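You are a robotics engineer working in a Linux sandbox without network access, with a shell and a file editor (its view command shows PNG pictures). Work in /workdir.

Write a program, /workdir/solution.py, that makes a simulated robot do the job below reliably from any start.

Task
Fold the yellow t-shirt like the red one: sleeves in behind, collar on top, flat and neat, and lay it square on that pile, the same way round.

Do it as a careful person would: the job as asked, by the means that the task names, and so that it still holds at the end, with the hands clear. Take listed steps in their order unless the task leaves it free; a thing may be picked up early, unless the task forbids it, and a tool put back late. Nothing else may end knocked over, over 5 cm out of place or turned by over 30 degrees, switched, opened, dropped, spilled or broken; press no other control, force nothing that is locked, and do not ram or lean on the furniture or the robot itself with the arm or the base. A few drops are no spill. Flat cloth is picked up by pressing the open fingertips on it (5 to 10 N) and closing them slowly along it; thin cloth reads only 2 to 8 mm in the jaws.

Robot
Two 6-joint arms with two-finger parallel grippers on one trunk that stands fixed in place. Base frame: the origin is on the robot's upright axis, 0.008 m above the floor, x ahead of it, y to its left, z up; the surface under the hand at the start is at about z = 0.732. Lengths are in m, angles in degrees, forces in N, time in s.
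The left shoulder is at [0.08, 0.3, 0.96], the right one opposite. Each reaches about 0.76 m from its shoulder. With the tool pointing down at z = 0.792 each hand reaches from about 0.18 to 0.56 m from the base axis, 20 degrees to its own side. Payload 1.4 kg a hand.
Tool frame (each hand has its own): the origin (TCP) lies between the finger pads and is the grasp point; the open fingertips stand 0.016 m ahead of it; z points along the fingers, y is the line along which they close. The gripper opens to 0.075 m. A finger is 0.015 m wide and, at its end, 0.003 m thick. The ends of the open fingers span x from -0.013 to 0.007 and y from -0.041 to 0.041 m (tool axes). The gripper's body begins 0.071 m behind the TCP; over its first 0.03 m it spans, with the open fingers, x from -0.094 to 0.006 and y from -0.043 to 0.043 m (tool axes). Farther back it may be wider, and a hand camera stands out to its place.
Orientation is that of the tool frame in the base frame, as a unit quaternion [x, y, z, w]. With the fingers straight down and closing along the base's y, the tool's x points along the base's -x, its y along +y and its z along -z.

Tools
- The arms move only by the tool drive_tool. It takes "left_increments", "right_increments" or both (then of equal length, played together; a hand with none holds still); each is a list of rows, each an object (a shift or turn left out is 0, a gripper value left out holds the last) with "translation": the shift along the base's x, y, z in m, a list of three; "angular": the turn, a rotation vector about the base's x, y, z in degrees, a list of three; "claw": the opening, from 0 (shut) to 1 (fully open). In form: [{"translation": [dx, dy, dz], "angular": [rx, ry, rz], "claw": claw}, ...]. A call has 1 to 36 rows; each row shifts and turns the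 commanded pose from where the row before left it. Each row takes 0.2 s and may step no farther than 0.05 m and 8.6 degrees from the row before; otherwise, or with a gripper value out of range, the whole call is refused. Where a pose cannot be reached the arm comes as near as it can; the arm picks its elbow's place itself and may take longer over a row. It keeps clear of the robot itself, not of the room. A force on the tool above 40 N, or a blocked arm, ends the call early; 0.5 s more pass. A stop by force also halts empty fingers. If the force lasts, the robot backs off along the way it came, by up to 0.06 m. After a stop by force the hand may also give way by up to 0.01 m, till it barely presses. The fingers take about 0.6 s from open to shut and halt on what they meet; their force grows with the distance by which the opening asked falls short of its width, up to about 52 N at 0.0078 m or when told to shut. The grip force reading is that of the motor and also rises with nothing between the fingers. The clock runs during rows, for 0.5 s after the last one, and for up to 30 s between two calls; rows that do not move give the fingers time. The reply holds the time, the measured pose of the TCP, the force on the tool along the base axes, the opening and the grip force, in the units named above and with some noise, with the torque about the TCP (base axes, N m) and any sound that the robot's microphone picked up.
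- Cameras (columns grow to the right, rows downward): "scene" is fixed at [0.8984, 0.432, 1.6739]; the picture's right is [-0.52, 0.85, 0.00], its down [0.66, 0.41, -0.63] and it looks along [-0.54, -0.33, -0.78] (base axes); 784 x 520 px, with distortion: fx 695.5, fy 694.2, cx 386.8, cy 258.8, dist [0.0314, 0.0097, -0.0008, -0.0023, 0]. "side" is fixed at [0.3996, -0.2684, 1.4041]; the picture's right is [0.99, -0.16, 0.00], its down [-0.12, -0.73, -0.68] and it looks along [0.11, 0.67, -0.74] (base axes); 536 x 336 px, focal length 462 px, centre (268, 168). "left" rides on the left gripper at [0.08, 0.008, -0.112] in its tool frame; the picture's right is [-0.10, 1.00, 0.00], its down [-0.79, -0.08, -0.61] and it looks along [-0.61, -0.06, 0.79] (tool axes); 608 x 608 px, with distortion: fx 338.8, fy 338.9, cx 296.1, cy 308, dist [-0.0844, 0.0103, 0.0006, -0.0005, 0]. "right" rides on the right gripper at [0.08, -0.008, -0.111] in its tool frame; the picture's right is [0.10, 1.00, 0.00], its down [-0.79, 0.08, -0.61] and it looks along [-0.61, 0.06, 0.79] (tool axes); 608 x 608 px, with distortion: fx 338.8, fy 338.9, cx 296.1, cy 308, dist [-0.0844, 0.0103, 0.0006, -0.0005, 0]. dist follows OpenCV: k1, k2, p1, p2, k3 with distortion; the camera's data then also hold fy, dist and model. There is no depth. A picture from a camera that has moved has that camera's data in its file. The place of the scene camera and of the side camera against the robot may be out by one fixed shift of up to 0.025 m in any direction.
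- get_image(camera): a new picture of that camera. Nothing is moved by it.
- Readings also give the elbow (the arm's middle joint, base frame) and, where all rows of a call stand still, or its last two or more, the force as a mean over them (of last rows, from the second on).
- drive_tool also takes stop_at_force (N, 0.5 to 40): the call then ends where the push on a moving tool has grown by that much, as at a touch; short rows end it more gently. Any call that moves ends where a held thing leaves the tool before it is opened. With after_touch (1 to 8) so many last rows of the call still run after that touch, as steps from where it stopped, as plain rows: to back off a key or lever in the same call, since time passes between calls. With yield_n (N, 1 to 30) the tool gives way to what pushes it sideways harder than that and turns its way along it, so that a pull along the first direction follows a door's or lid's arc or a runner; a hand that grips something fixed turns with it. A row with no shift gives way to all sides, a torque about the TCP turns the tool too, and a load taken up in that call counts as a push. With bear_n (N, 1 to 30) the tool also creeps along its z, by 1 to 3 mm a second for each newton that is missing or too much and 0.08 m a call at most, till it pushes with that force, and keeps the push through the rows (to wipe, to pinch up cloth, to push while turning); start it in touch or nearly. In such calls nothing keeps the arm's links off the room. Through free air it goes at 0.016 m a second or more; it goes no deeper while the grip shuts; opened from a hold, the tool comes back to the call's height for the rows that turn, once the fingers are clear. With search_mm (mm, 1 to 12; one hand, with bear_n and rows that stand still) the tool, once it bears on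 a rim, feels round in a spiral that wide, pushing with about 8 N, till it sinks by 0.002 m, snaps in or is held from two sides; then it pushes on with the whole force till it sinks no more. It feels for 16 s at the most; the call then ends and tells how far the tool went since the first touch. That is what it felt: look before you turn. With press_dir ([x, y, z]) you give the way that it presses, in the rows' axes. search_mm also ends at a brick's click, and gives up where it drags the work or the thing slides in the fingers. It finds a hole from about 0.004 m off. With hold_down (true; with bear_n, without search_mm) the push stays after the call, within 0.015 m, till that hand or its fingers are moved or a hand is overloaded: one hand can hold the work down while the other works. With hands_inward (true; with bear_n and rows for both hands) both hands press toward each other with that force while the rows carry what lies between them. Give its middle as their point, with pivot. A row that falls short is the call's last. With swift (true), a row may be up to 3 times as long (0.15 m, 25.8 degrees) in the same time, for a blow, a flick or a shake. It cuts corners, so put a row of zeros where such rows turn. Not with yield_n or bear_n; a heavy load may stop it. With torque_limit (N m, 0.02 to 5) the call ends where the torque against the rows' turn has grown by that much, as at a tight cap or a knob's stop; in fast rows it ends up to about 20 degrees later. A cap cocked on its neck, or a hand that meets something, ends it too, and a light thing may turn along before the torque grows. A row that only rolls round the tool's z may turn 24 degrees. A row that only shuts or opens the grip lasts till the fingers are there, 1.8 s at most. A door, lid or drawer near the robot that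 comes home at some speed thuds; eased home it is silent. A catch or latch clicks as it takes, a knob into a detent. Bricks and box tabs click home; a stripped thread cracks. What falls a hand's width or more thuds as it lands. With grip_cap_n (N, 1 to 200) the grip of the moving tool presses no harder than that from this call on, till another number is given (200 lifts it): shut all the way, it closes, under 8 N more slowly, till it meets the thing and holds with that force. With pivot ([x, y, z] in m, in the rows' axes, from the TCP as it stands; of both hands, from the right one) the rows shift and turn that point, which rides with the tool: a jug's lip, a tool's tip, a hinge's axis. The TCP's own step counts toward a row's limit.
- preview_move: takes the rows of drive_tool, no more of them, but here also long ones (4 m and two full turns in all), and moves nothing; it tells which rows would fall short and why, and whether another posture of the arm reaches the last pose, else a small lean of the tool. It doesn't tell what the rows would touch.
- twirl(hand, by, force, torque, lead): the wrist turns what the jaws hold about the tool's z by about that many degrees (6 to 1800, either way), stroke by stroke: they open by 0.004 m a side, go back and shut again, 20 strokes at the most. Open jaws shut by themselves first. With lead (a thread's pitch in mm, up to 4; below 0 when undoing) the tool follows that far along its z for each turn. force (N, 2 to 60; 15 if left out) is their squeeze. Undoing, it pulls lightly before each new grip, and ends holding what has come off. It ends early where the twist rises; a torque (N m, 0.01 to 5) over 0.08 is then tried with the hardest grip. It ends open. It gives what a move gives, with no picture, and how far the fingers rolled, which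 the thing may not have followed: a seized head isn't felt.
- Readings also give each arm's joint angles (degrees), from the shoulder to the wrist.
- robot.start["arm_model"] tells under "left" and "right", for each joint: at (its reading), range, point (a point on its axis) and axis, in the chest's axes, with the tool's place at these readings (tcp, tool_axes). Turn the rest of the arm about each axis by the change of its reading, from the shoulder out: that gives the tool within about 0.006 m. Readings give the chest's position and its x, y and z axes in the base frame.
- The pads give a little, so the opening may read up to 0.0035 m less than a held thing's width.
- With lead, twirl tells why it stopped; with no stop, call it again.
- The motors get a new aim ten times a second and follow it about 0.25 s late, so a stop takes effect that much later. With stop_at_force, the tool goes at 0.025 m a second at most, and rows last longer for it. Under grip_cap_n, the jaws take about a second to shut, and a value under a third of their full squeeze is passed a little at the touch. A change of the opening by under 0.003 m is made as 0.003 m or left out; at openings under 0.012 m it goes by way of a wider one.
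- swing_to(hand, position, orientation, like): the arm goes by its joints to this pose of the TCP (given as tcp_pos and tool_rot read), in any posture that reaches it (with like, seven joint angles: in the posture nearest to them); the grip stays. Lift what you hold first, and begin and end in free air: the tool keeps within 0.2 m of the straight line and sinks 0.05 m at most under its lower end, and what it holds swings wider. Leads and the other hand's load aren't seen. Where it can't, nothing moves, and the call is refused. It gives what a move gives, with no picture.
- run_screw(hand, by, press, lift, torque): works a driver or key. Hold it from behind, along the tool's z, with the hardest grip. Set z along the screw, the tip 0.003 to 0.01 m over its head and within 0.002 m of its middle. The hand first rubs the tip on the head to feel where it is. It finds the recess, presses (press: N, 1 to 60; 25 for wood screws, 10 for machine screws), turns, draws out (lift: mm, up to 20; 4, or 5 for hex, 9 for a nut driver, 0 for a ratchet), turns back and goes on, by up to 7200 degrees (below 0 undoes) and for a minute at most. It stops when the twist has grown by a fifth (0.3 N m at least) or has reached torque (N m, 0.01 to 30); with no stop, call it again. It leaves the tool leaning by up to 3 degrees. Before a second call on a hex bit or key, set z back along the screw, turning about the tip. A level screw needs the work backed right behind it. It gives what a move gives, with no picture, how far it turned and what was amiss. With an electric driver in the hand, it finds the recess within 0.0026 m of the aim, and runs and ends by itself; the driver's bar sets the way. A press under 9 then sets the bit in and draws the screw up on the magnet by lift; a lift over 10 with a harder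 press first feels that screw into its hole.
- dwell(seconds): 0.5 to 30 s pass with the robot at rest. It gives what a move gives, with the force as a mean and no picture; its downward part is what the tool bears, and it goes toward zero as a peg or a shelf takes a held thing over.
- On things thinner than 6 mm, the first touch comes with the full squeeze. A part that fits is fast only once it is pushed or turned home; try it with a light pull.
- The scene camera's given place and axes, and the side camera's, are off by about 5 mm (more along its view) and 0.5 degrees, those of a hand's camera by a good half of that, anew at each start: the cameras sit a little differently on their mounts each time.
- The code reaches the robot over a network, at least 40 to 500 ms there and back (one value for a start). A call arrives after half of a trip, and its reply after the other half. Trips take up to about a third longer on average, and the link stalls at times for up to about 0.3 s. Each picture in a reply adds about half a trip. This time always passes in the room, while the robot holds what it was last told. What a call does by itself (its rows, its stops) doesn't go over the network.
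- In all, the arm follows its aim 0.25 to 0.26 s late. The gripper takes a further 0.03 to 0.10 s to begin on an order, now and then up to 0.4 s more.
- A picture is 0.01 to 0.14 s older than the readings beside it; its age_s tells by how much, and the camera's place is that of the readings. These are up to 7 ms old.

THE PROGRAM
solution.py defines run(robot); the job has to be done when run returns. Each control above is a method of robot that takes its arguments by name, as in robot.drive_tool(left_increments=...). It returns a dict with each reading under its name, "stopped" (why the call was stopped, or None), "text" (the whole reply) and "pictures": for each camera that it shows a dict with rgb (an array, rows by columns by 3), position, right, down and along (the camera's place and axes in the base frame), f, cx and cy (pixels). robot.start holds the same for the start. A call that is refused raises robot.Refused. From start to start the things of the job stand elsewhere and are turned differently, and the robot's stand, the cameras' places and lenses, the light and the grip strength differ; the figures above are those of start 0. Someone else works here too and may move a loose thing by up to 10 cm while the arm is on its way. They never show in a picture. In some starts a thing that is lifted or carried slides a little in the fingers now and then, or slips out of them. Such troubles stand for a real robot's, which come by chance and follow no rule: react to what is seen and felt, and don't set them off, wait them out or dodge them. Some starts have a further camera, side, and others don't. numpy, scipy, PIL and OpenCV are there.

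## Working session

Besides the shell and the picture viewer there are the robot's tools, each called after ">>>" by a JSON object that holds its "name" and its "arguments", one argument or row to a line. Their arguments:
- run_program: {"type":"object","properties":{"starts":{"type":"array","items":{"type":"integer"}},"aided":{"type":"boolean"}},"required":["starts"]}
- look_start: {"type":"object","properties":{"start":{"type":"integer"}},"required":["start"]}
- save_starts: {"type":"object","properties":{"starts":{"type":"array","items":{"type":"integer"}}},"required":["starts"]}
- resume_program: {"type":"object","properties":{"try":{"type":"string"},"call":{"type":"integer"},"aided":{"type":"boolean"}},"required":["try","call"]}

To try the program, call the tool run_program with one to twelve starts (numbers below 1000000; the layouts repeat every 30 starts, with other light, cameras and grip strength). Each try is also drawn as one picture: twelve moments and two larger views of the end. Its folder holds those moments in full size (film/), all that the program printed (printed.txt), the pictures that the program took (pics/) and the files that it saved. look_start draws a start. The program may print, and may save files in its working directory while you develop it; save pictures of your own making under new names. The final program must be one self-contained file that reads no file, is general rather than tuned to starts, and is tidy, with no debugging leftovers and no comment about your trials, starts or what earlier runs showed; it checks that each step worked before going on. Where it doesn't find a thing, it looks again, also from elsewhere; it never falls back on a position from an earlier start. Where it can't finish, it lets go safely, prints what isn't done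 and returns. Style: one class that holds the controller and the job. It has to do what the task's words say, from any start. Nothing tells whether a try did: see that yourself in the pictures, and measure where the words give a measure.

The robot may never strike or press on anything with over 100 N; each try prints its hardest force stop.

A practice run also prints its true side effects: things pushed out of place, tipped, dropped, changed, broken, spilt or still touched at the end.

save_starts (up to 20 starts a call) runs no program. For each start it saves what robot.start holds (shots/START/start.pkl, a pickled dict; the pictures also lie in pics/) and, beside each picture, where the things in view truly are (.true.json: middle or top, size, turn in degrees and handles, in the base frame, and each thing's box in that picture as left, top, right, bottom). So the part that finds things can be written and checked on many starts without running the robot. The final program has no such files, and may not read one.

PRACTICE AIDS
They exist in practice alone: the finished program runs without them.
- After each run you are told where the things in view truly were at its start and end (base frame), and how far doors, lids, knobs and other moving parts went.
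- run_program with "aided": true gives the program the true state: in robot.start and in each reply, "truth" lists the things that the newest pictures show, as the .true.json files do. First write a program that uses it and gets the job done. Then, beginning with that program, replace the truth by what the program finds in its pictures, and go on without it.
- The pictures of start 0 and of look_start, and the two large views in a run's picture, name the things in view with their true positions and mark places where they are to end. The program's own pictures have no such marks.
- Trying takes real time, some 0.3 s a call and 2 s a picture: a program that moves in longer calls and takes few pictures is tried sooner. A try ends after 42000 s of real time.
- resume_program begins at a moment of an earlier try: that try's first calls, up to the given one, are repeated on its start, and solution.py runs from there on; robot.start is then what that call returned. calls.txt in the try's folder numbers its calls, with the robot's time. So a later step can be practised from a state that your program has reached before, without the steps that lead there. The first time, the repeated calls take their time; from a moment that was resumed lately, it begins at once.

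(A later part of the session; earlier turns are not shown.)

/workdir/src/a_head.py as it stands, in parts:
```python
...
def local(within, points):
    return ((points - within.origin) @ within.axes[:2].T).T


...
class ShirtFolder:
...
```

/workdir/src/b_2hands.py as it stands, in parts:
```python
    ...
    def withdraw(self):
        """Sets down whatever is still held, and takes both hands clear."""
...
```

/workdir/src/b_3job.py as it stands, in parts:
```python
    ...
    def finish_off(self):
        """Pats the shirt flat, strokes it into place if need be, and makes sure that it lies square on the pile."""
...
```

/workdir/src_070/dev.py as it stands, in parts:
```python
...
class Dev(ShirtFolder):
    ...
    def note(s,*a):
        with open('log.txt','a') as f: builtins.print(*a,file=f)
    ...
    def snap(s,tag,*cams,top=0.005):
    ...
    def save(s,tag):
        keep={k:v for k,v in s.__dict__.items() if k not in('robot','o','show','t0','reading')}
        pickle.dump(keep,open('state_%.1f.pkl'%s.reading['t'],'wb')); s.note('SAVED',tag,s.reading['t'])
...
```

View /workdir/pics/m.png

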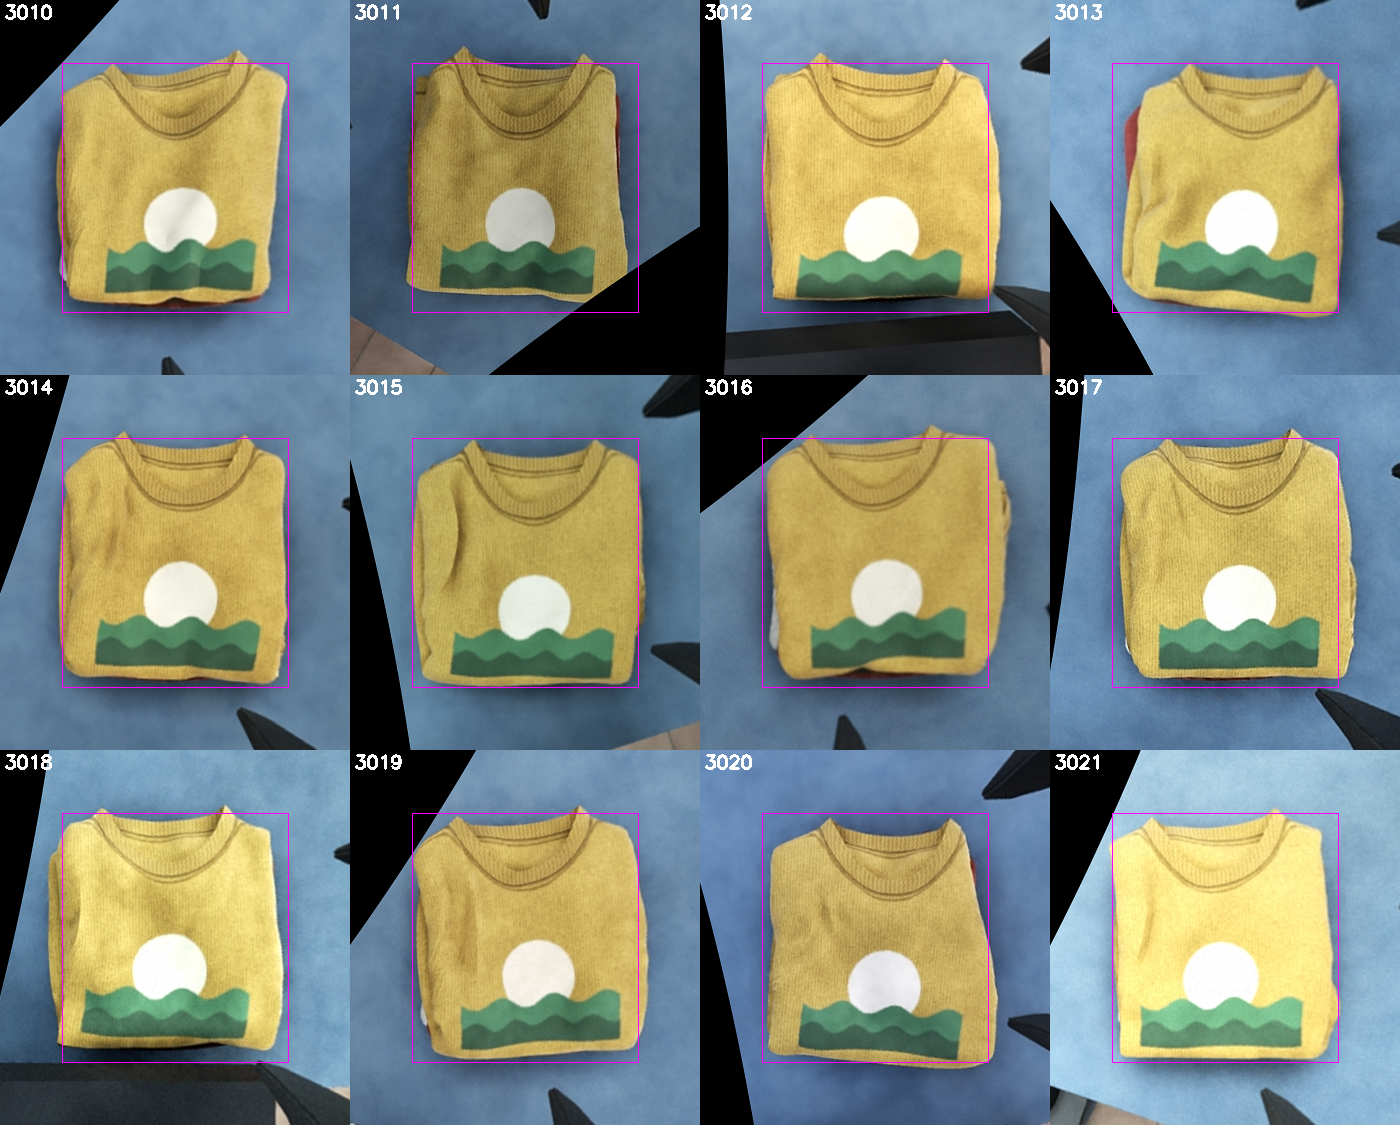

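View /workdir/runs/070_start3016/film.png

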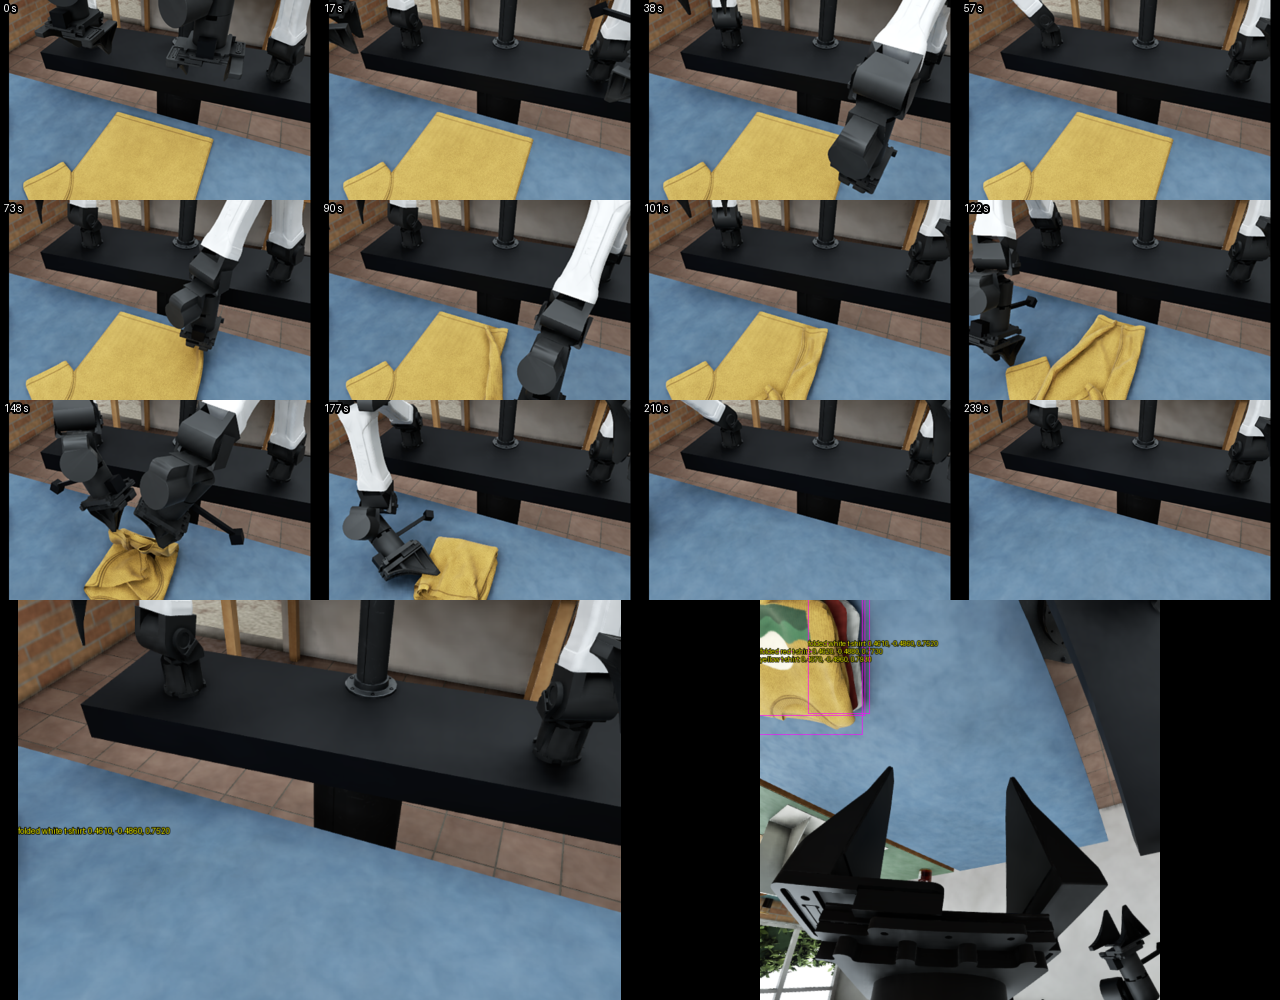

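```bash
cd /workdir && ls; ls runs/070_start3016 runs/070_start3016/film; tail -22 runs/070_start3016/calls.txt | cut -c1-160; cat cuff.py; cat s.py; cat g.py
```

```text
an.py
cal.py
cal2.py
cal3.py
cal4.py
cal5.py
cal6.py
calls.py
conv.py
cuff.py
e.py
e1.py
ed.py
ev.py
exp.py
exp_027.py
exp_miss.py
exp_step.py
fin.py
final.py
final_039.py
final_041.py
final_067.py
final_070.py
free1.pkl
free10.pkl
free14.pkl
free44.pkl
free9.pkl
g.py
kin.py
last.py
lean.py
lib.py
mk.sh
mont.py
neck.py
off.py
ortho.py
pics
runs
s.py
shots
sn.py
solution.py
src
src_027
src_035
src_038
src_041
src_056
src_067
src_070
src_v1
start0
state
t1.py
t10.py
t11.py
t12.py
t13.py
t14.py
t15.py
t16.py
t17.py
t18.py
t19.py
t2.py
t20.py
t21.py
t22.py
t23.py
t24.py
t25.py
t26.py
t27.py
t28.py
t29.py
t3.py
t30.py
t31.py
t4.py
t5.py
t6.py
t7.py
t8.py
t9.py
tab.py
tab2.py
tab3.py
runs/070_start3016:
calls.txt
film
film.png
pics
printed.txt
solution.py

runs/070_start3016/film:
00_0s.png
01_17s.png
02_38s.png
03_57s.png
04_73s.png
05_90s.png
06_101s.png
07_122s.png
08_148s.png
09_177s.png
10_210s.png
11_239s.png
113 171.7 s drive_tool
114 171.7 s get_image
115 177.0 s drive_tool
116 177.0 s get_image
117 180.5 s drive_tool
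118 183.9 s drive_tool
119 186.9 s drive_tool
120 189.9 s drive_tool
121 196.0 s drive_tool
122 197.0 s dwell
123 197.1 s get_image
124 202.7 s drive_tool
125 210.5 s drive_tool
126 218.3 s drive_tool
127 223.5 s drive_tool
128 229.1 s drive_tool
129 230.2 s dwell
130 230.2 s get_image
131 231.1 s drive_tool
132 231.8 s drive_tool
133 234.0 s drive_tool
134 239.4 s drive_tool
import pickle,sys,glob,re,ast
from solution import *
mm=lambda a:(1000*np.array(a)).round().astype(int)
rows=[]
for p in sys.argv[1:]:
  for d in sorted(glob.glob(f'runs/{p}_*')):
    L=[l.strip() for l in open(d+'/log.txt')]
    try:
        S=pickle.load(open(sorted(glob.glob(d+'/state*.pkl'),key=lambda f:float(f.split('_')[-1][:-4]))[-1],'rb'))
        tp=[l for l in L if l.startswith('TOP packet')][-1]; C=np.array(ast.literal_eval(tp[tp.index('[['):]))
        neck=np.array(re.findall(r'-?\d+',[l for l in L if l.startswith('NECK')][-1]),float)/1000
        pk=np.array(re.findall(r'-?[\d.]+',[l for l in L if l.startswith('PACKET')][-1]),float)
        te=[l for l in L if l.startswith('TOP end')][1]; E=np.array(ast.literal_eval(te[te.index('[['):]))
    except IndexError: print(d,'-'); continue
    R=frame([0,0,0],pk[2]).axes[:2,:2]; C=(C-C[4])@R.T+neck
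    E=local(S['pile'],S['shirt'].origin+E@S['shirt'].axes[:2]).T
    end=[l for l in L if l.startswith('END')]; gaps=[l[4:] for l in L if l.startswith('GAP')]
    slip=mm(np.linalg.norm(C[2]-C[3])-(E[2]-E[3])[1])
    rows.append((slip,d[-4:],'cuff',mm(C[2]),'from side',mm(C[2,1]+pk[1]/2000),'hemL',mm(C[1]),[l for l in L if l.startswith('CARRY')][-1][6:],[l for l in L if l.startswith('HELD')][-1][5:],'slip',slip,'hem',mm(E[1]-E[4]),'w',int(pk[1]),end[1][4:end[1].rindex('[')],te.split()[3]))
for r in (sorted(rows,key=lambda r:r[0]) if len(sys.argv)>2 else rows): print(*r[1:])
import sys,glob,re
for d in sorted(glob.glob(f'runs/{sys.argv[1]}_*'),key=lambda d:int(re.findall(r'start(\d+)',d)[0])):
    t=open(d+'/log.txt').read()
    o=[d[14:],'top',*[x[2:].lstrip('0') for x in re.findall(r'TOP \w+ top ([\d.]+)',t)]]
    for k in sys.argv[2:]:
        f=re.findall(r'(?m)^'+k+r' ([^\n]*)',t)
        if f: o+=[k[:3],'|'.join(f)]
    o+=[re.sub(r'real=\d+ |None|the arm would |\(1 is.*?\)','',x)[:90] for x in re.findall(r'\w+ t=\S+ real=\d+ (?:FAIL|DRIFT)[^\n]*|plan None',t)][:3]
    print(re.sub(' +',' ',' '.join(o)).replace(', ',' ').replace('[ ','['))
import sys,glob,re,cv2,numpy as np,os
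# g.py prefix cols height pattern[:index] ... : grid over all runs of a prefix
pre,cols,h=sys.argv[1],int(sys.argv[2]),int(sys.argv[3]); ims=[]
pre,*only=pre.split(',')
for d in sorted(glob.glob(f'runs/{pre}_*'),key=lambda d:int(re.findall(r'start(\d+)',d)[0])):
    n=re.findall(r'start(\d+)',d)[0]
    if only and n not in only: continue
    for p in sys.argv[4:]:
        p,*i=p.split(':'); F=sorted(glob.glob(f'{d}/{p}'))
        if i: F=[F[int(i[0])]] if -len(F)<=int(i[0])<len(F) else [None]
        for f in F:
            m=cv2.imread(f) if f else np.zeros((480,400,3),np.uint8); m=cv2.resize(m,(int(m.shape[1]*h/m.shape[0]),h),interpolation=cv2.INTER_AREA); t=n+' '+os.path.basename(f or '')[:-4]
            cv2.putText(m,t,(4,14),0,0.45,(0,0,0),3);cv2.putText(m,t,(4,14),0,0.45,(255,255,255),1); ims.append(m)
rows=[np.hstack(ims[i:i+cols]) for i in range(0,len(ims),cols)];W=max(r.shape[1] for r in rows)
cv2.imwrite('pics/m.png',np.vstack([np.pad(r,((0,0),(0,W-r.shape[1]),(0,0))) for r in rows]))
```

```bash
cd /workdir && for r in 057 058 059 060 061 064 065 068 069; do echo $r; python3 cuff.py $r 2>&1 | cut -c1-170; done
```

```text
057
runs/057_start116 -
058
runs/058_start116 -
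059
runs/059_start116 -
060
runs/060_start116 -
061
runs/061_start88 -
064
1000 cuff [ 21 -27] from side 64 hemL [81 34] 20 28 20 0.0085 16.4 slip -1 hem [-14 -66] w 183 [27 -1] 3 [192 185]  0.072
1001 cuff [ 19 -28] from side 64 hemL [79 34] -5 28 20 0.0079 24.1 slip 21 hem [-18 -60] w 183 [-17  -6] 3 [201 190]  0.069
1002 cuff [ 16 -33] from side 61 hemL [85 42] 20 28 28 0.008 22.1 slip 24 hem [-22 -36] w 188 [-2 16] 0 [193 180]  0.075
1003 cuff [ 16 -42] from side 41 hemL [84 10] 45 28 20 0.0087 23.5 slip -2 hem [-20 -43] w 167 [  1 -20] -2 [192 170]  0.072
1004 cuff [ 17 -42] from side 49 hemL [83 24] 20 28 20 0.0083 17.7 slip 1 hem [-64  -6] w 182 [0 0] 12 [202 180]  0.073
1005 cuff [ 15 -30] from side 61 hemL [82 31] 40 28 20 0.0082 19.3 slip 5 hem [-24 -52] w 181 [-4  5] -9 [201 177]  0.073
1006 cuff [  7 -26] from side 65 hemL [65 56] 20 28 20 0.0086 14.0 slip -1 hem [-23 -72] w 182 [15 12] 1 [195 180]  0.074
1007 cuff [  7 -35] from side 53 hemL [78 21] 20 28 20 0.0083 14.5 slip 90 hem [-14 -81] w 175 [  1 -30] 12 [192 188]  0.067
1008 cuff [  1 -42] from side 46 hemL [91 21] 20 28 20 0.0077 26.1 slip 0 hem [-27 -34] w 177 [ 12 -13] -9 [186 187]  0.070
1009 cuff [ 13 -30] from side 61 hemL [76 22] 20 28 20 0.0079 16.2 slip 1 hem [-26 -45] w 182 [-2 27] -1 [198 173]  0.069
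1010 cuff [ 12 -28] from side 60 hemL [78 31] 30 28 20 0.0082 19.8 slip 3 hem [ -9 -66] w 176 [ 24 -10] 10 [185 193]  0.074
1011 cuff [ 18 -29] from side 63 hemL [90 30] 20 28 20 0.0083 15.5 slip 8 hem [-22 -53] w 183 [-15  10] -6 [197 178]  0.071
065
1012 cuff [ 24 -38] from side 53 hemL [91 29] 35 28 20 0.0082 17.7 slip -2 hem [  0 -43] w 182 [15 -9] 2 [178 185]  0.072
1013 cuff [ 16 -32] from side 59 hemL [80 13] 20 28 20 0.0081 57.0 slip 0 hem [-18 -64] w 181 [-17  -2] -0 [197 184]  0.070
1014 cuff [ 21 -34] from side 60 hemL [74 40] 40 28 20 0.0086 26.6 slip 5 hem [-21 -30] w 188 [-1 19] 4 [206 177]  0.074
1015 cuff [ 16 -39] from side 45 hemL [84 22] 20 28 20 0.0085 18.2 slip -7 hem [-16 -50] w 169 [3 0] 0 [194 178]  0.072
1016 cuff [  6 -40] from side 56 hemL [92 39] 15 28 48 0.0078 16.5 slip 21 hem [ -6 -52] w 192 [13 -3] 1 [194 196]  0.083
1017 cuff [  3 -45] from side 50 hemL [84 30] 20 28 20 0.0083 15.2 slip 26 hem [-16 -65] w 190 [-2  8] -7 [200 193]  0.071
1018 cuff [  8 -23] from side 69 hemL [70 49] 45 28 20 0.0081 18.7 slip 0 hem [-13 -20] w 184 [6 4] 6 [189 162]  0.078
1019 cuff [  5 -48] from side 50 hemL [67 72] 40 28 20 0.0083 17.3 slip 1 hem [-53 -13] w 195 [  0 -12] 2 [200 179]  0.069
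1020 cuff [  5 -30] from side 63 hemL [84 35] 20 28 20 0.0082 15.0 slip 44 hem [-18 -55] w 186 [12 15] -4 [200 172]  0.078
1021 cuff [ 10 -37] from side 55 hemL [91 48] 20 28 20 0.0082 21.2 slip 9 hem [-14 -46] w 184 [ 1 29] -2 [194 175]  0.069
1022 cuff [ 24 -35] from side 56 hemL [82 23] 50 28 20 0.0083 16.7 slip -3 hem [-16 -61] w 183 [ -1 -29] 0 [190 178]  0.071
1023 cuff [ 22 -35] from side 56 hemL [94 27] 20 28 20 0.0083 19.4 slip 3 hem [-10 -44] w 182 [-7 10] -7 [194 179]  0.068
068
1080 cuff [ 18 -36] from side 58 hemL [80 28] 20 28 20 0.0079 19.2 slip 6 hem [-30 -66] w 188 [6 0] -2 [197 186]  0.072
1087 cuff [ -7 -51] from side 40 hemL [68 22] 20 28 20 0.0083 20.5 slip 2 hem [-17 -57] w 182 [-7  7] 2 [198 179]  0.074
1097 cuff [  2 -54] from side 37 hemL [82 32] 20 28 20 0.0084 18.3 slip 3 hem [-64  16] w 182 [ 2 -1] -3 [196 182]  0.073
1106 cuff [  3 -45] from side 49 hemL [86 39] 20 28 44 0.0076 49.1 slip 23 hem [-27 -38] w 188 [10  2] -5 [197 189]  0.084
1110 cuff [ 14 -41] from side 49 hemL [86 24] 20 28 20 0.008 49.1 slip 0 hem [-60  16] w 180 [-3  0] -4 [200 170]  0.072
1117 cuff [-12 -56] from side 37 hemL [63 20] 20 28 20 0.0084 14.5 slip 2 hem [-13 -34] w 185 [-13   1] -0 [197 179]  0.071
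1127 cuff [  3 -48] from side 44 hemL [85 31] 20 28 20 0.0077 26.1 slip 7 hem [-22 -44] w 185 [ 2 -7] -3 [195 185]  0.070
1136 cuff [  7 -40] from side 54 hemL [90 45] -15 28 24 0.009 26.3 slip 14 hem [-23 -90] w 189 [  4 -11] 3 [194 211]  0.072
1140 cuff [ 16 -41] from side 46 hemL [84 20] 20 28 20 0.0086 18.8 slip -1 hem [-25 -58] w 174 [-4 -6] 0 [197 172]  0.071
1147 cuff [  5 -43] from side 46 hemL [51 40] 20 28 20 0.0089 19.0 slip -1 hem [-20 -65] w 177 [ -8 -13] 5 [204 184]  0.067
1157 cuff [  9 -45] from side 47 hemL [71 40] 20 28 20 0.0078 57.4 slip -2 hem [-44 -35] w 184 [  3 -16] -2 [196 193]  0.071
1166 cuff [ 16 -32] from side 64 hemL [86 41] 15 28 40 0.008 19.1 slip 19 hem [-25 -30] w 191 [ 2 -1] -3 [200 182]  0.073
069
runs/069_start1436 -
1196 cuff [  3 -39] from side 58 hemL [89 54] 20 28 44 0.0083 21.9 slip 16 hem [-15 -41] w 195 [ 8 -4] 0 [203 194]  0.070
1226 cuff [ 15 -47] from side 46 hemL [79 50] 20 28 40 0.0082 22.2 slip 6 hem [-39  -3] w 186 [5 5] -6 [199 181]  0.071
1256 cuff [  7 -42] from side 53 hemL [82 41] 20 28 40 0.0087 16.7 slip 5 hem [-32 -32] w 189 [2 0] -0 [200 186]  0.074
1286 cuff [  4 -43] from side 54 hemL [88 47] 20 28 40 0.0083 15.9 slip 6 hem [-35  -6] w 193 [7 4] -2 [195 195]  0.071
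1316 cuff [ 15 -45] from side 43 hemL [96 36] 20 28 44 0.0085 19.1 slip 3 hem [-17 -31] w 176 [2 3] -5 [198 175]  0.072
1346 cuff [  9 -39] from side 55 hemL [85 35] 20 28 40 0.0083 18.3 slip 20 hem [  7 -54] w 188 [-6  6] -6 [181 181]  0.083
1376 cuff [ -1 -50] from side 45 hemL [84 37] 20 28 40 0.008 54.4 slip 1 hem [-67  -2] w 190 [9 8] -1 [202 186]  0.074
1406 cuff [  6 -51] from side 41 hemL [85 33] 20 28 44 0.0078 51.5 slip 6 hem [-30 -46] w 183 [5 2] -6 [197 186]  0.084
1466 cuff [  6 -35] from side 60 hemL [85 44] 20 28 40 0.0078 53.0 slip 94 hem [-63 -14] w 190 [ 8 -6] -0 [199 210]  0.076
1496 cuff [ 13 -38] from side 56 hemL [87 44] 20 28 40 0.0081 19.5 slip 9 hem [-46   0] w 188 [5 4] 4 [199 184]  0.076
1526 cuff [ 16 -44] from side 46 hemL [84 28] 20 28 40 0.0086 20.0 slip 5 hem [-70  -7] w 180 [ 5 10] -0 [197 185]  0.072
```

```bash
cd /workdir && cat exp_step.py; cat mk.sh; cat > exp.py <<'E'
SHOW=()
BASE={}
V={}
def resumed(c):
    c.finish_off(); c.withdraw()
_sc=Dev.scoop
def scoop(s,*a):
    r=_sc(s,*a); s.packet,s.plan=r; s.save('held'); return r
Dev.scoop=scoop
def carry(s,path):
    r=ShirtFolder.carry(s,path); s.snap('C%02d'%s.k,'left')
    y=s.truth.get('yellow t-shirt')
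    if y:
        c=np.array(y['own_corners']+[y['neck']]); s.note('WAY',(1000*np.c_[local(s.pile,c).T,c[:,2]-s.table]).round().astype(int).tolist())
    return r
Dev.carry=carry
E
sh mk.sh
```

```text
SHOW=('held',)
BASE=dict(GRIP_AHEAD=0.026,BELOW=0.04)
V={}
T1=((0,0.6,0.3,0),(0.85,0.72,0.2,15),(1.3,0.74,0.05,30),(1.2,0.72,-0.3,25),(0.85,0.55,-0.6,15),(0.45,0.3,-0.9,5),(0.2,0.12,-1,0),(0,0,-1,0))
V[30]=dict(TURN_OVER=T1)
def crop(s,cam,tag):
    r=s.robot.get_image(camera=cam); s.upd(r); p=r['pictures'][cam]
    d=(spot(s.pile,0,0,0.1)-p['position'])@np.array([p['right'],p['down'],p['along']]).T
    h=int(p['f']*0.17/d[2]); x,y=d[:2]/d[2]*p['f']+[p['cx'],p['cy']]
    cv2.imwrite(f'{tag}_{cam}.jpg',cv2.resize(cv2.getRectSubPix(np.ascontiguousarray(p['rgb']),(2*h,2*h),(x,y)),(400,400),interpolation=cv2.INTER_CUBIC)[...,::-1])
def carry(s,path):
    if len(path)<5:
        post=spot(s.pile,0.1,0.36,0.28); s.travel({'left':s.reach('left',post,attitude(bearing(s.pile.origin-post),20),OPEN)})
        return ShirtFolder.carry(s,path)
    for p in path:
        ShirtFolder.carry(s,[p]); s.k+=1
        for cam in('scene','left'): crop(s,cam,'%02dstep'%s.k)
        s.gap(); y=s.truth['yellow t-shirt']; P=np.array(y['own_corners']+[y['neck'],s.true_pose('right').tip])
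        s.note('STEP',(1000*np.c_[local(s.pile,P).T,P[:,2]-s.table-PILE_TOP]).astype(int).tolist())
Dev.carry=carry
def resumed(c):
    c.lay_on_pile(c.place); c.measure_packet(spot(c.pile,0,0,0.056),c.pile.yaw)
cd /workdir; cat src/a_head.py $(ls src/b_*.py 2>/dev/null) src/dev.py exp.py > solution.py; python3 -c "import solution"; date
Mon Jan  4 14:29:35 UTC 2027
```

>>> {"name": "run_program", "arguments": {
  "starts": [3016,1546,1576,1606,1540,1570,1541,1552,1553,1554,1557,1559],
  "aided": true
}}

```text
start 3016: the program ran to its end; ended at 238 s after 137 calls; force stops 0; side effects: none; picture: runs/071_start3016/film.png
truly, at the start (base frame, m): yellow t-shirt middle [0.454, -0.002, 0.745], its own corners (two of the hem, then the upper outer ends) [[0.24, -0.14, 0.744], [0.259, 0.161, 0.745], [0.569, 0.222, 0.746], [0.541, -0.238, 0.746]], the middle of its top edge [0.634, -0.013, 0.744], 100% lying open
truly, at the end (base frame, m): yellow t-shirt middle [0.456, -0.486, 0.795], its own corners (two of the hem, then the upper outer ends) [[0.519, -0.422, 0.79], [0.547, -0.496, 0.784], [0.456, -0.45, 0.796], [0.494, -0.508, 0.798]], the middle of its top edge [0.542, -0.432, 0.784], 29% lying open; folded red t-shirt middle [0.462, -0.488, 0.773], turned -56.0 degrees; folded white t-shirt middle [0.461, -0.486, 0.752], turned -58.0 degrees

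start 1546: the program ran to its end; ended at 259 s after 137 calls; force stops 0; side effects: none; picture: runs/071_start1546/film.png
truly, at the start (base frame, m): yellow t-shirt middle [0.454, -0.002, 0.739], its own corners (two of the hem, then the upper outer ends) [[0.24, -0.14, 0.738], [0.259, 0.161, 0.739], [0.569, 0.222, 0.74], [0.541, -0.238, 0.74]], the middle of its top edge [0.634, -0.013, 0.738], 100% lying open; folded red t-shirt middle [0.462, -0.487, 0.767], turned -56.0 degrees; folded white t-shirt middle [0.461, -0.486, 0.746], turned -58.0 degrees
truly, at the end (base frame, m): yellow t-shirt middle [0.455, -0.488, 0.789], its own corners (two of the hem, then the upper outer ends) [[0.51, -0.419, 0.785], [0.554, -0.487, 0.79], [0.464, -0.444, 0.79], [0.496, -0.497, 0.792]], the middle of its top edge [0.543, -0.443, 0.78], 29% lying open; folded red t-shirt middle [0.462, -0.488, 0.767], turned -56.0 degrees; folded white t-shirt middle [0.461, -0.486, 0.746], turned -58.0 degrees

start 1576: the program ran to its end; ended at 243 s after 137 calls; force stops 0; side effects: none; picture: runs/071_start1576/film.png
truly, at the start (base frame, m): yellow t-shirt middle [0.454, -0.002, 0.74], its own corners (two of the hem, then the upper outer ends) [[0.24, -0.14, 0.739], [0.259, 0.161, 0.74], [0.569, 0.222, 0.741], [0.541, -0.238, 0.741]], the middle of its top edge [0.634, -0.013, 0.739], 100% lying open; folded red t-shirt middle [0.462, -0.487, 0.768], turned -56.0 degrees; folded white t-shirt middle [0.461, -0.486, 0.748], turned -58.0 degrees
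truly, at the end (base frame, m): yellow t-shirt middle [0.46, -0.494, 0.789], its own corners (two of the hem, then the upper outer ends) [[0.513, -0.413, 0.786], [0.557, -0.505, 0.793], [0.465, -0.456, 0.79], [0.499, -0.509, 0.783]], the middle of its top edge [0.541, -0.437, 0.78], 30% lying open; folded red t-shirt middle [0.462, -0.488, 0.768], turned -56.0 degrees; folded white t-shirt middle [0.461, -0.486, 0.748], turned -58.0 degrees

start 1606: the program ran to its end; ended at 272 s after 137 calls; force stops 0; side effects: none; picture: runs/071_start1606/film.png
truly, at the start (base frame, m): yellow t-shirt middle [0.454, -0.002, 0.741], its own corners (two of the hem, then the upper outer ends) [[0.24, -0.14, 0.741], [0.259, 0.161, 0.741], [0.569, 0.222, 0.742], [0.541, -0.238, 0.742]], the middle of its top edge [0.634, -0.013, 0.74], 100% lying open; folded red t-shirt middle [0.462, -0.487, 0.769], turned -56.0 degrees; folded white t-shirt middle [0.461, -0.486, 0.749], turned -58.0 degrees
truly, at the end (base frame, m): yellow t-shirt middle [0.462, -0.491, 0.79], its own corners (two of the hem, then the upper outer ends) [[0.517, -0.413, 0.785], [0.578, -0.512, 0.778], [0.461, -0.443, 0.793], [0.497, -0.512, 0.788]], the middle of its top edge [0.544, -0.432, 0.78], 30% lying open; folded red t-shirt middle [0.462, -0.488, 0.769], turned -56.0 degrees; folded white t-shirt middle [0.461, -0.486, 0.749], turned -58.0 degrees

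start 1540: the program ran to its end; ended at 245 s after 137 calls; force stops 0; side effects: none; picture: runs/071_start1540/film.png
truly, at the start (base frame, m): yellow t-shirt middle [0.483, -0.016, 0.744], its own corners (two of the hem, then the upper outer ends) [[0.273, -0.16, 0.744], [0.284, 0.141, 0.744], [0.592, 0.211, 0.745], [0.577, -0.249, 0.745]], the middle of its top edge [0.663, -0.022, 0.744], 100% lying open; folded red t-shirt middle [0.503, -0.448, 0.772], turned -56.0 degrees; folded white t-shirt middle [0.503, -0.446, 0.752], turned -59.0 degrees
truly, at the end (base frame, m): yellow t-shirt middle [0.504, -0.449, 0.793], its own corners (two of the hem, then the upper outer ends) [[0.56, -0.387, 0.789], [0.617, -0.483, 0.774], [0.501, -0.421, 0.795], [0.528, -0.456, 0.788]], the middle of its top edge [0.589, -0.389, 0.779], 32% lying open; folded red t-shirt middle [0.503, -0.448, 0.772], turned -56.0 degrees; folded white t-shirt middle [0.503, -0.446, 0.752], turned -59.0 degrees

start 1570: the program ran to its end; ended at 310 s after 159 calls; force stops 0; side effects: none; picture: runs/071_start1570/film.png
truly, at the start (base frame, m): yellow t-shirt middle [0.483, -0.016, 0.743], its own corners (two of the hem, then the upper outer ends) [[0.273, -0.16, 0.742], [0.284, 0.141, 0.743], [0.592, 0.211, 0.744], [0.577, -0.249, 0.744]], the middle of its top edge [0.663, -0.022, 0.742], 100% lying open; folded red t-shirt middle [0.503, -0.448, 0.771], turned -56.0 degrees; folded white t-shirt middle [0.503, -0.446, 0.751], turned -59.0 degrees
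truly, at the end (base frame, m): yellow t-shirt middle [0.51, -0.453, 0.79], its own corners (two of the hem, then the upper outer ends) [[0.567, -0.385, 0.791], [0.639, -0.488, 0.742], [0.498, -0.423, 0.796], [0.532, -0.466, 0.786]], the middle of its top edge [0.587, -0.397, 0.784], 31% lying open; folded red t-shirt middle [0.503, -0.447, 0.771], turned -56.0 degrees; folded white t-shirt middle [0.503, -0.446, 0.751], turned -59.0 degrees

start 1541: the program ran to its end; ended at 304 s after 149 calls; force stops 0; side effects: none; picture: runs/071_start1541/film.png
truly, at the start (base frame, m): yellow t-shirt middle [0.494, -0.082, 0.743], its own corners (two of the hem, then the upper outer ends) [[0.286, -0.227, 0.742], [0.293, 0.074, 0.743], [0.601, 0.146, 0.743], [0.59, -0.314, 0.743]], the middle of its top edge [0.675, -0.086, 0.742], 100% lying open; folded red t-shirt middle [0.366, -0.484, 0.771], turned -60.0 degrees; folded white t-shirt middle [0.366, -0.478, 0.75], turned -63.0 degrees
truly, at the end (base frame, m): yellow t-shirt middle [0.359, -0.486, 0.792], its own corners (two of the hem, then the upper outer ends) [[0.414, -0.396, 0.789], [0.467, -0.496, 0.79], [0.389, -0.506, 0.806], [0.384, -0.509, 0.798]], the middle of its top edge [0.446, -0.432, 0.783], 30% lying open; folded red t-shirt middle [0.365, -0.484, 0.771], turned -60.0 degrees; folded white t-shirt middle [0.366, -0.478, 0.75], turned -63.0 degrees

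start 1552: the program ran to its end; ended at 280 s after 139 calls; force stops 0; side effects: none; picture: runs/071_start1552/film.png
truly, at the start (base frame, m): yellow t-shirt middle [0.503, 0.036, 0.743], its own corners (two of the hem, then the upper outer ends) [[0.324, -0.145, 0.742], [0.277, 0.152, 0.743], [0.567, 0.279, 0.744], [0.639, -0.176, 0.744]], the middle of its top edge [0.681, 0.064, 0.742], 100% lying open; folded red t-shirt middle [0.541, -0.352, 0.771], turned -102.0 degrees; folded white t-shirt middle [0.545, -0.348, 0.751], turned -104.0 degrees
truly, at the end (base frame, m): yellow t-shirt middle [0.533, -0.357, 0.793], its own corners (two of the hem, then the upper outer ends) [[0.618, -0.353, 0.792], [0.608, -0.421, 0.784], [0.576, -0.326, 0.796], [0.55, -0.388, 0.789]], the middle of its top edge [0.628, -0.381, 0.783], 28% lying open; folded red t-shirt middle [0.541, -0.352, 0.771], turned -102.0 degrees; folded white t-shirt middle [0.545, -0.348, 0.751], turned -104.0 degrees

start 1553: the program ran to its end; ended at 245 s after 137 calls; force stops 0; side effects: none; picture: runs/071_start1553/film.png
truly, at the start (base frame, m): yellow t-shirt middle [0.535, -0.083, 0.747], its own corners (two of the hem, then the upper outer ends) [[0.327, -0.229, 0.746], [0.333, 0.072, 0.747], [0.641, 0.145, 0.747], [0.631, -0.315, 0.747]], the middle of its top edge [0.715, -0.087, 0.746], 100% lying open; folded red t-shirt middle [0.44, -0.476, 0.775], turned -99.0 degrees; folded white t-shirt middle [0.446, -0.472, 0.754], turned -101.0 degrees
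truly, at the end (base frame, m): yellow t-shirt middle [0.435, -0.486, 0.796], its own corners (two of the hem, then the upper outer ends) [[0.531, -0.477, 0.792], [0.515, -0.554, 0.793], [0.46, -0.452, 0.798], [0.451, -0.515, 0.795]], the middle of its top edge [0.53, -0.508, 0.788], 28% lying open; folded red t-shirt middle [0.44, -0.476, 0.775], turned -99.0 degrees; folded white t-shirt middle [0.446, -0.472, 0.754], turned -101.0 degrees

start 1554: the program ran to its end; ended at 375 s after 157 calls; force stops 0; side effects: none; picture: runs/071_start1554/film.png
truly, at the start (base frame, m): yellow t-shirt middle [0.379, 0.011, 0.751], its own corners (two of the hem, then the upper outer ends) [[0.179, -0.147, 0.751], [0.169, 0.154, 0.751], [0.472, 0.244, 0.752], [0.488, -0.216, 0.752]], the middle of its top edge [0.559, 0.017, 0.751], 100% lying open; folded red t-shirt middle [0.347, -0.402, 0.779], turned -121.0 degrees; folded white t-shirt middle [0.349, -0.398, 0.759], turned -124.0 degrees
truly, at the end (base frame, m): yellow t-shirt middle [0.337, -0.397, 0.798], its own corners (two of the hem, then the upper outer ends) [[0.447, -0.399, 0.794], [0.383, -0.488, 0.791], [0.343, -0.406, 0.802], [0.33, -0.412, 0.794]], the middle of its top edge [0.428, -0.441, 0.791], 32% lying open; folded red t-shirt middle [0.35, -0.391, 0.779], turned -123.0 degrees; folded white t-shirt middle [0.351, -0.387, 0.759], turned -126.0 degrees
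Not done: the shirt doesn't lie neatly folded on the pile (the shirt on the pile hasn't the size of the others).

start 1557: the program ran to its end; ended at 276 s after 146 calls; force stops 0; side effects: none; picture: runs/071_start1557/film.png
truly, at the start (base frame, m): yellow t-shirt middle [0.431, 0.125, 0.735], its own corners (two of the hem, then the upper outer ends) [[0.273, -0.074, 0.735], [0.194, 0.217, 0.735], [0.468, 0.374, 0.736], [0.589, -0.07, 0.736]], the middle of its top edge [0.605, 0.172, 0.735], 100% lying open; folded red t-shirt middle [0.535, -0.27, 0.763], turned -68.0 degrees; folded white t-shirt middle [0.537, -0.259, 0.743], turned -70.0 degrees
truly, at the end (base frame, m): yellow t-shirt middle [0.525, -0.276, 0.784], its own corners (two of the hem, then the upper outer ends) [[0.591, -0.207, 0.779], [0.625, -0.299, 0.775], [0.53, -0.235, 0.785], [0.553, -0.293, 0.778]], the middle of its top edge [0.619, -0.243, 0.775], 30% lying open; folded red t-shirt middle [0.534, -0.27, 0.763], turned -68.0 degrees; folded white t-shirt middle [0.537, -0.259, 0.743], turned -70.0 degrees

start 1559: the program ran to its end; ended at 238 s after 137 calls; force stops 0; side effects: none; picture: runs/071_start1559/film.png
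truly, at the start (base frame, m): yellow t-shirt middle [0.464, 0.185, 0.733], its own corners (two of the hem, then the upper outer ends) [[0.248, 0.05, 0.732], [0.271, 0.351, 0.733], [0.582, 0.407, 0.733], [0.548, -0.052, 0.733]], the middle of its top edge [0.644, 0.172, 0.732], 100% lying open; folded red t-shirt middle [0.492, -0.239, 0.761], turned -95.0 degrees; folded white t-shirt middle [0.497, -0.235, 0.74], turned -98.0 degrees
truly, at the end (base frame, m): yellow t-shirt middle [0.483, -0.248, 0.783], its own corners (two of the hem, then the upper outer ends) [[0.57, -0.222, 0.775], [0.557, -0.306, 0.78], [0.505, -0.222, 0.789], [0.496, -0.289, 0.783]], the middle of its top edge [0.581, -0.269, 0.773], 29% lying open; folded red t-shirt middle [0.492, -0.239, 0.761], turned -95.0 degrees; folded white t-shirt middle [0.497, -0.235, 0.74], turned -98.0 degrees
```

```bash
cd /workdir && python3 cuff.py 071 | cut -c1-170; for d in runs/071_*; do echo $d; grep WAY $d/log.txt; done; python3 g.py 071,3016,1546,1540,1570,1554 5 300 'T*packet*:0' 'C*left*:0' 'C*left*:1' 'C*left*:2' 'T*end*:0'
```

```text
1540 cuff [  5 -24] from side 67 hemL [72 24] 20 28 20 0.0086 17.0 slip 6 hem [-30 -93] w 182 [ 6 -6] -0 [196 201]  0.079
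1541 cuff [ 6 22] from side 124 hemL [83 41] 10 28 24 0.0077 20.9 slip 13 hem [-13 -67] w 203 [5 9] 2 [197 192]  0.077
1546 cuff [ 19 -34] from side 58 hemL [83 28] 20 28 20 0.0081 18.8 slip 7 hem [-16 -42] w 183 [1 4] -5 [194 187]  0.077
1552 cuff [ 27 -40] from side 51 hemL [85 23] 35 28 20 0.0084 22.2 slip 5 hem [-12 -44] w 183 [-1 -9] 3 [196 183]  0.072
1553 cuff [ 12 -39] from side 52 hemL [91 36] 20 28 20 0.008 18.1 slip 11 hem [ -8 -47] w 183 [  7 -12] 1 [192 187]  0.069
1554 cuff [  9 -43] from side 55 hemL [89 40] 25 28 28 0.0084 21.9 slip 60 hem [-15 -58] w 196 [  9 -17] 3 [192 206]  0.075
1557 cuff [  5 -42] from side 54 hemL [76 32] 20 28 20 0.009 26.8 slip 8 hem [-16 -54] w 192 [-1 -2] -1 [194 195]  0.071
1559 cuff [ 11 -32] from side 52 hemL [81  0] 35 28 24 0.0086 16.6 slip 4 hem [-21 -39] w 168 [-1 -7] -2 [194 185]  0.075
1570 cuff [ -2 -35] from side 55 hemL [95 35] 20 28 20 0.0084 14.0 slip 15 hem [-12 -97] w 179 [  9 -10] -2 [196 185]  0.075
1576 cuff [ 14 -30] from side 61 hemL [84 39] 20 28 20 0.0088 14.9 slip 11 hem [-25 -66] w 182 [ 3 -6] -0 [196 198]  0.070
1606 cuff [ 18 -40] from side 50 hemL [84 28] 20 28 20 0.0085 35.0 slip 7 hem [-17 -85] w 180 [ 6 -7] 1 [200 197]  0.073
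3016 cuff [ 11 -27] from side 63 hemL [73 27] 20 28 20 0.0083 46.4 slip 1 hem [-32 -56] w 180 [4 4] -1 [200 183]  0.072
runs/071_start1540
WAY [[74, 126, 78], [81, 147, 46], [8, 123, 87], [15, 145, 46], [98, 120, 56]]
WAY [[69, -38, 97], [73, -89, 33], [7, -69, 118], [14, -74, 71], [91, -40, 79]]
WAY [[79, 16, 48], [73, -93, 35], [10, 20, 70], [15, -20, 47], [100, -2, 41]]
runs/071_start1541
WAY [[81, 143, 103], [87, 141, 16], [14, 154, 35], [15, 169, 35], [93, 132, 68]]
WAY [[71, -24, 126], [85, -92, 45], [14, -104, 72], [4, -98, 70], [85, -48, 96]]
WAY [[82, 46, 52], [84, -60, 61], [12, -35, 71], [3, -35, 61], [92, 6, 47]]
runs/071_start1546
WAY [[77, 135, 92], [93, 135, 44], [23, 128, 101], [30, 146, 40], [100, 137, 68]]
WAY [[68, -38, 107], [86, -84, 59], [17, -61, 127], [27, -89, 67], [85, -56, 83]]
WAY [[75, 24, 49], [79, -47, 55], [22, 33, 62], [22, -29, 63], [89, -8, 46]]
runs/071_start1552
WAY [[68, 123, 84], [86, 136, 46], [24, 124, 110], [17, 148, 45], [91, 119, 62]]
WAY [[64, -31, 100], [80, -50, 41], [18, -48, 133], [14, -74, 68], [76, -29, 81]]
WAY [[76, 15, 51], [80, -48, 41], [28, 35, 65], [17, -31, 49], [93, -7, 42]]
runs/071_start1553
WAY [[80, 132, 78], [90, 157, 33], [6, 128, 99], [13, 154, 38], [87, 139, 56]]
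WAY [[71, -35, 93], [87, -66, 41], [4, -61, 125], [14, -89, 66], [82, -46, 77]]
WAY [[86, 14, 50], [85, -58, 48], [11, 30, 66], [15, -31, 56], [91, -10, 49]]
runs/071_start1554
WAY [[78, 125, 102], [92, 158, 28], [4, 133, 100], [-3, 161, 39], [92, 143, 64]]
WAY [[63, -9, 119], [79, -67, 42], [8, -81, 87], [-2, -76, 63], [81, -39, 82]]
WAY [[84, 45, 45], [79, -61, 42], [7, -17, 60], [-5, -31, 47], [92, -2, 42]]
runs/071_start1557
WAY [[71, 133, 96], [76, 143, 31], [1, 131, 100], [11, 155, 39], [87, 137, 61]]
WAY [[63, -29, 111], [72, -64, 42], [-2, -59, 124], [11, -83, 62], [76, -42, 77]]
WAY [[76, 34, 47], [73, -59, 42], [8, 32, 67], [11, -31, 51], [87, -7, 43]]
runs/071_start1559
WAY [[70, 113, 81], [74, 128, 61], [2, 120, 84], [6, 142, 26], [89, 121, 49]]
WAY [[57, -25, 103], [72, -72, 47], [1, -61, 119], [6, -88, 63], [80, -42, 76]]
WAY [[74, 26, 43], [71, -52, 48], [9, 19, 67], [7, -42, 61], [90, -12, 42]]
runs/071_start1570
WAY [[83, 125, 80], [108, 143, 33], [4, 125, 91], [12, 151, 41], [98, 130, 55]]
WAY [[74, -39, 96], [93, -108, 2], [0, -72, 116], [8, -72, 61], [90, -53, 78]]
WAY [[85, 14, 51], [86, -112, 2], [6, 17, 70], [10, -29, 46], [95, -10, 44]]
runs/071_start1576
WAY [[85, 128, 89], [96, 131, 31], [20, 126, 93], [28, 150, 29], [100, 133, 66]]
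WAY [[73, -28, 102], [82, -94, 37], [17, -68, 118], [18, -85, 53], [93, -52, 86]]
WAY [[87, 26, 47], [77, -69, 58], [21, 23, 64], [19, -39, 49], [96, -2, 43]]
runs/071_start1606
WAY [[86, 126, 93], [88, 120, 45], [18, 120, 107], [20, 150, 34], [96, 120, 65]]
WAY [[72, -26, 103], [80, -77, 36], [14, -55, 129], [15, -87, 56], [78, -37, 77]]
WAY [[87, 24, 47], [82, -80, 38], [21, 36, 64], [15, -40, 54], [96, -2, 42]]
runs/071_start3016
WAY [[79, 131, 85], [79, 140, 46], [12, 126, 101], [22, 150, 35], [95, 119, 65]]
WAY [[71, -33, 96], [66, -54, 42], [11, -60, 123], [16, -83, 56], [84, -36, 79]]
WAY [[82, 19, 46], [67, -52, 41], [15, 32, 65], [15, -35, 61], [96, 1, 42]]
```

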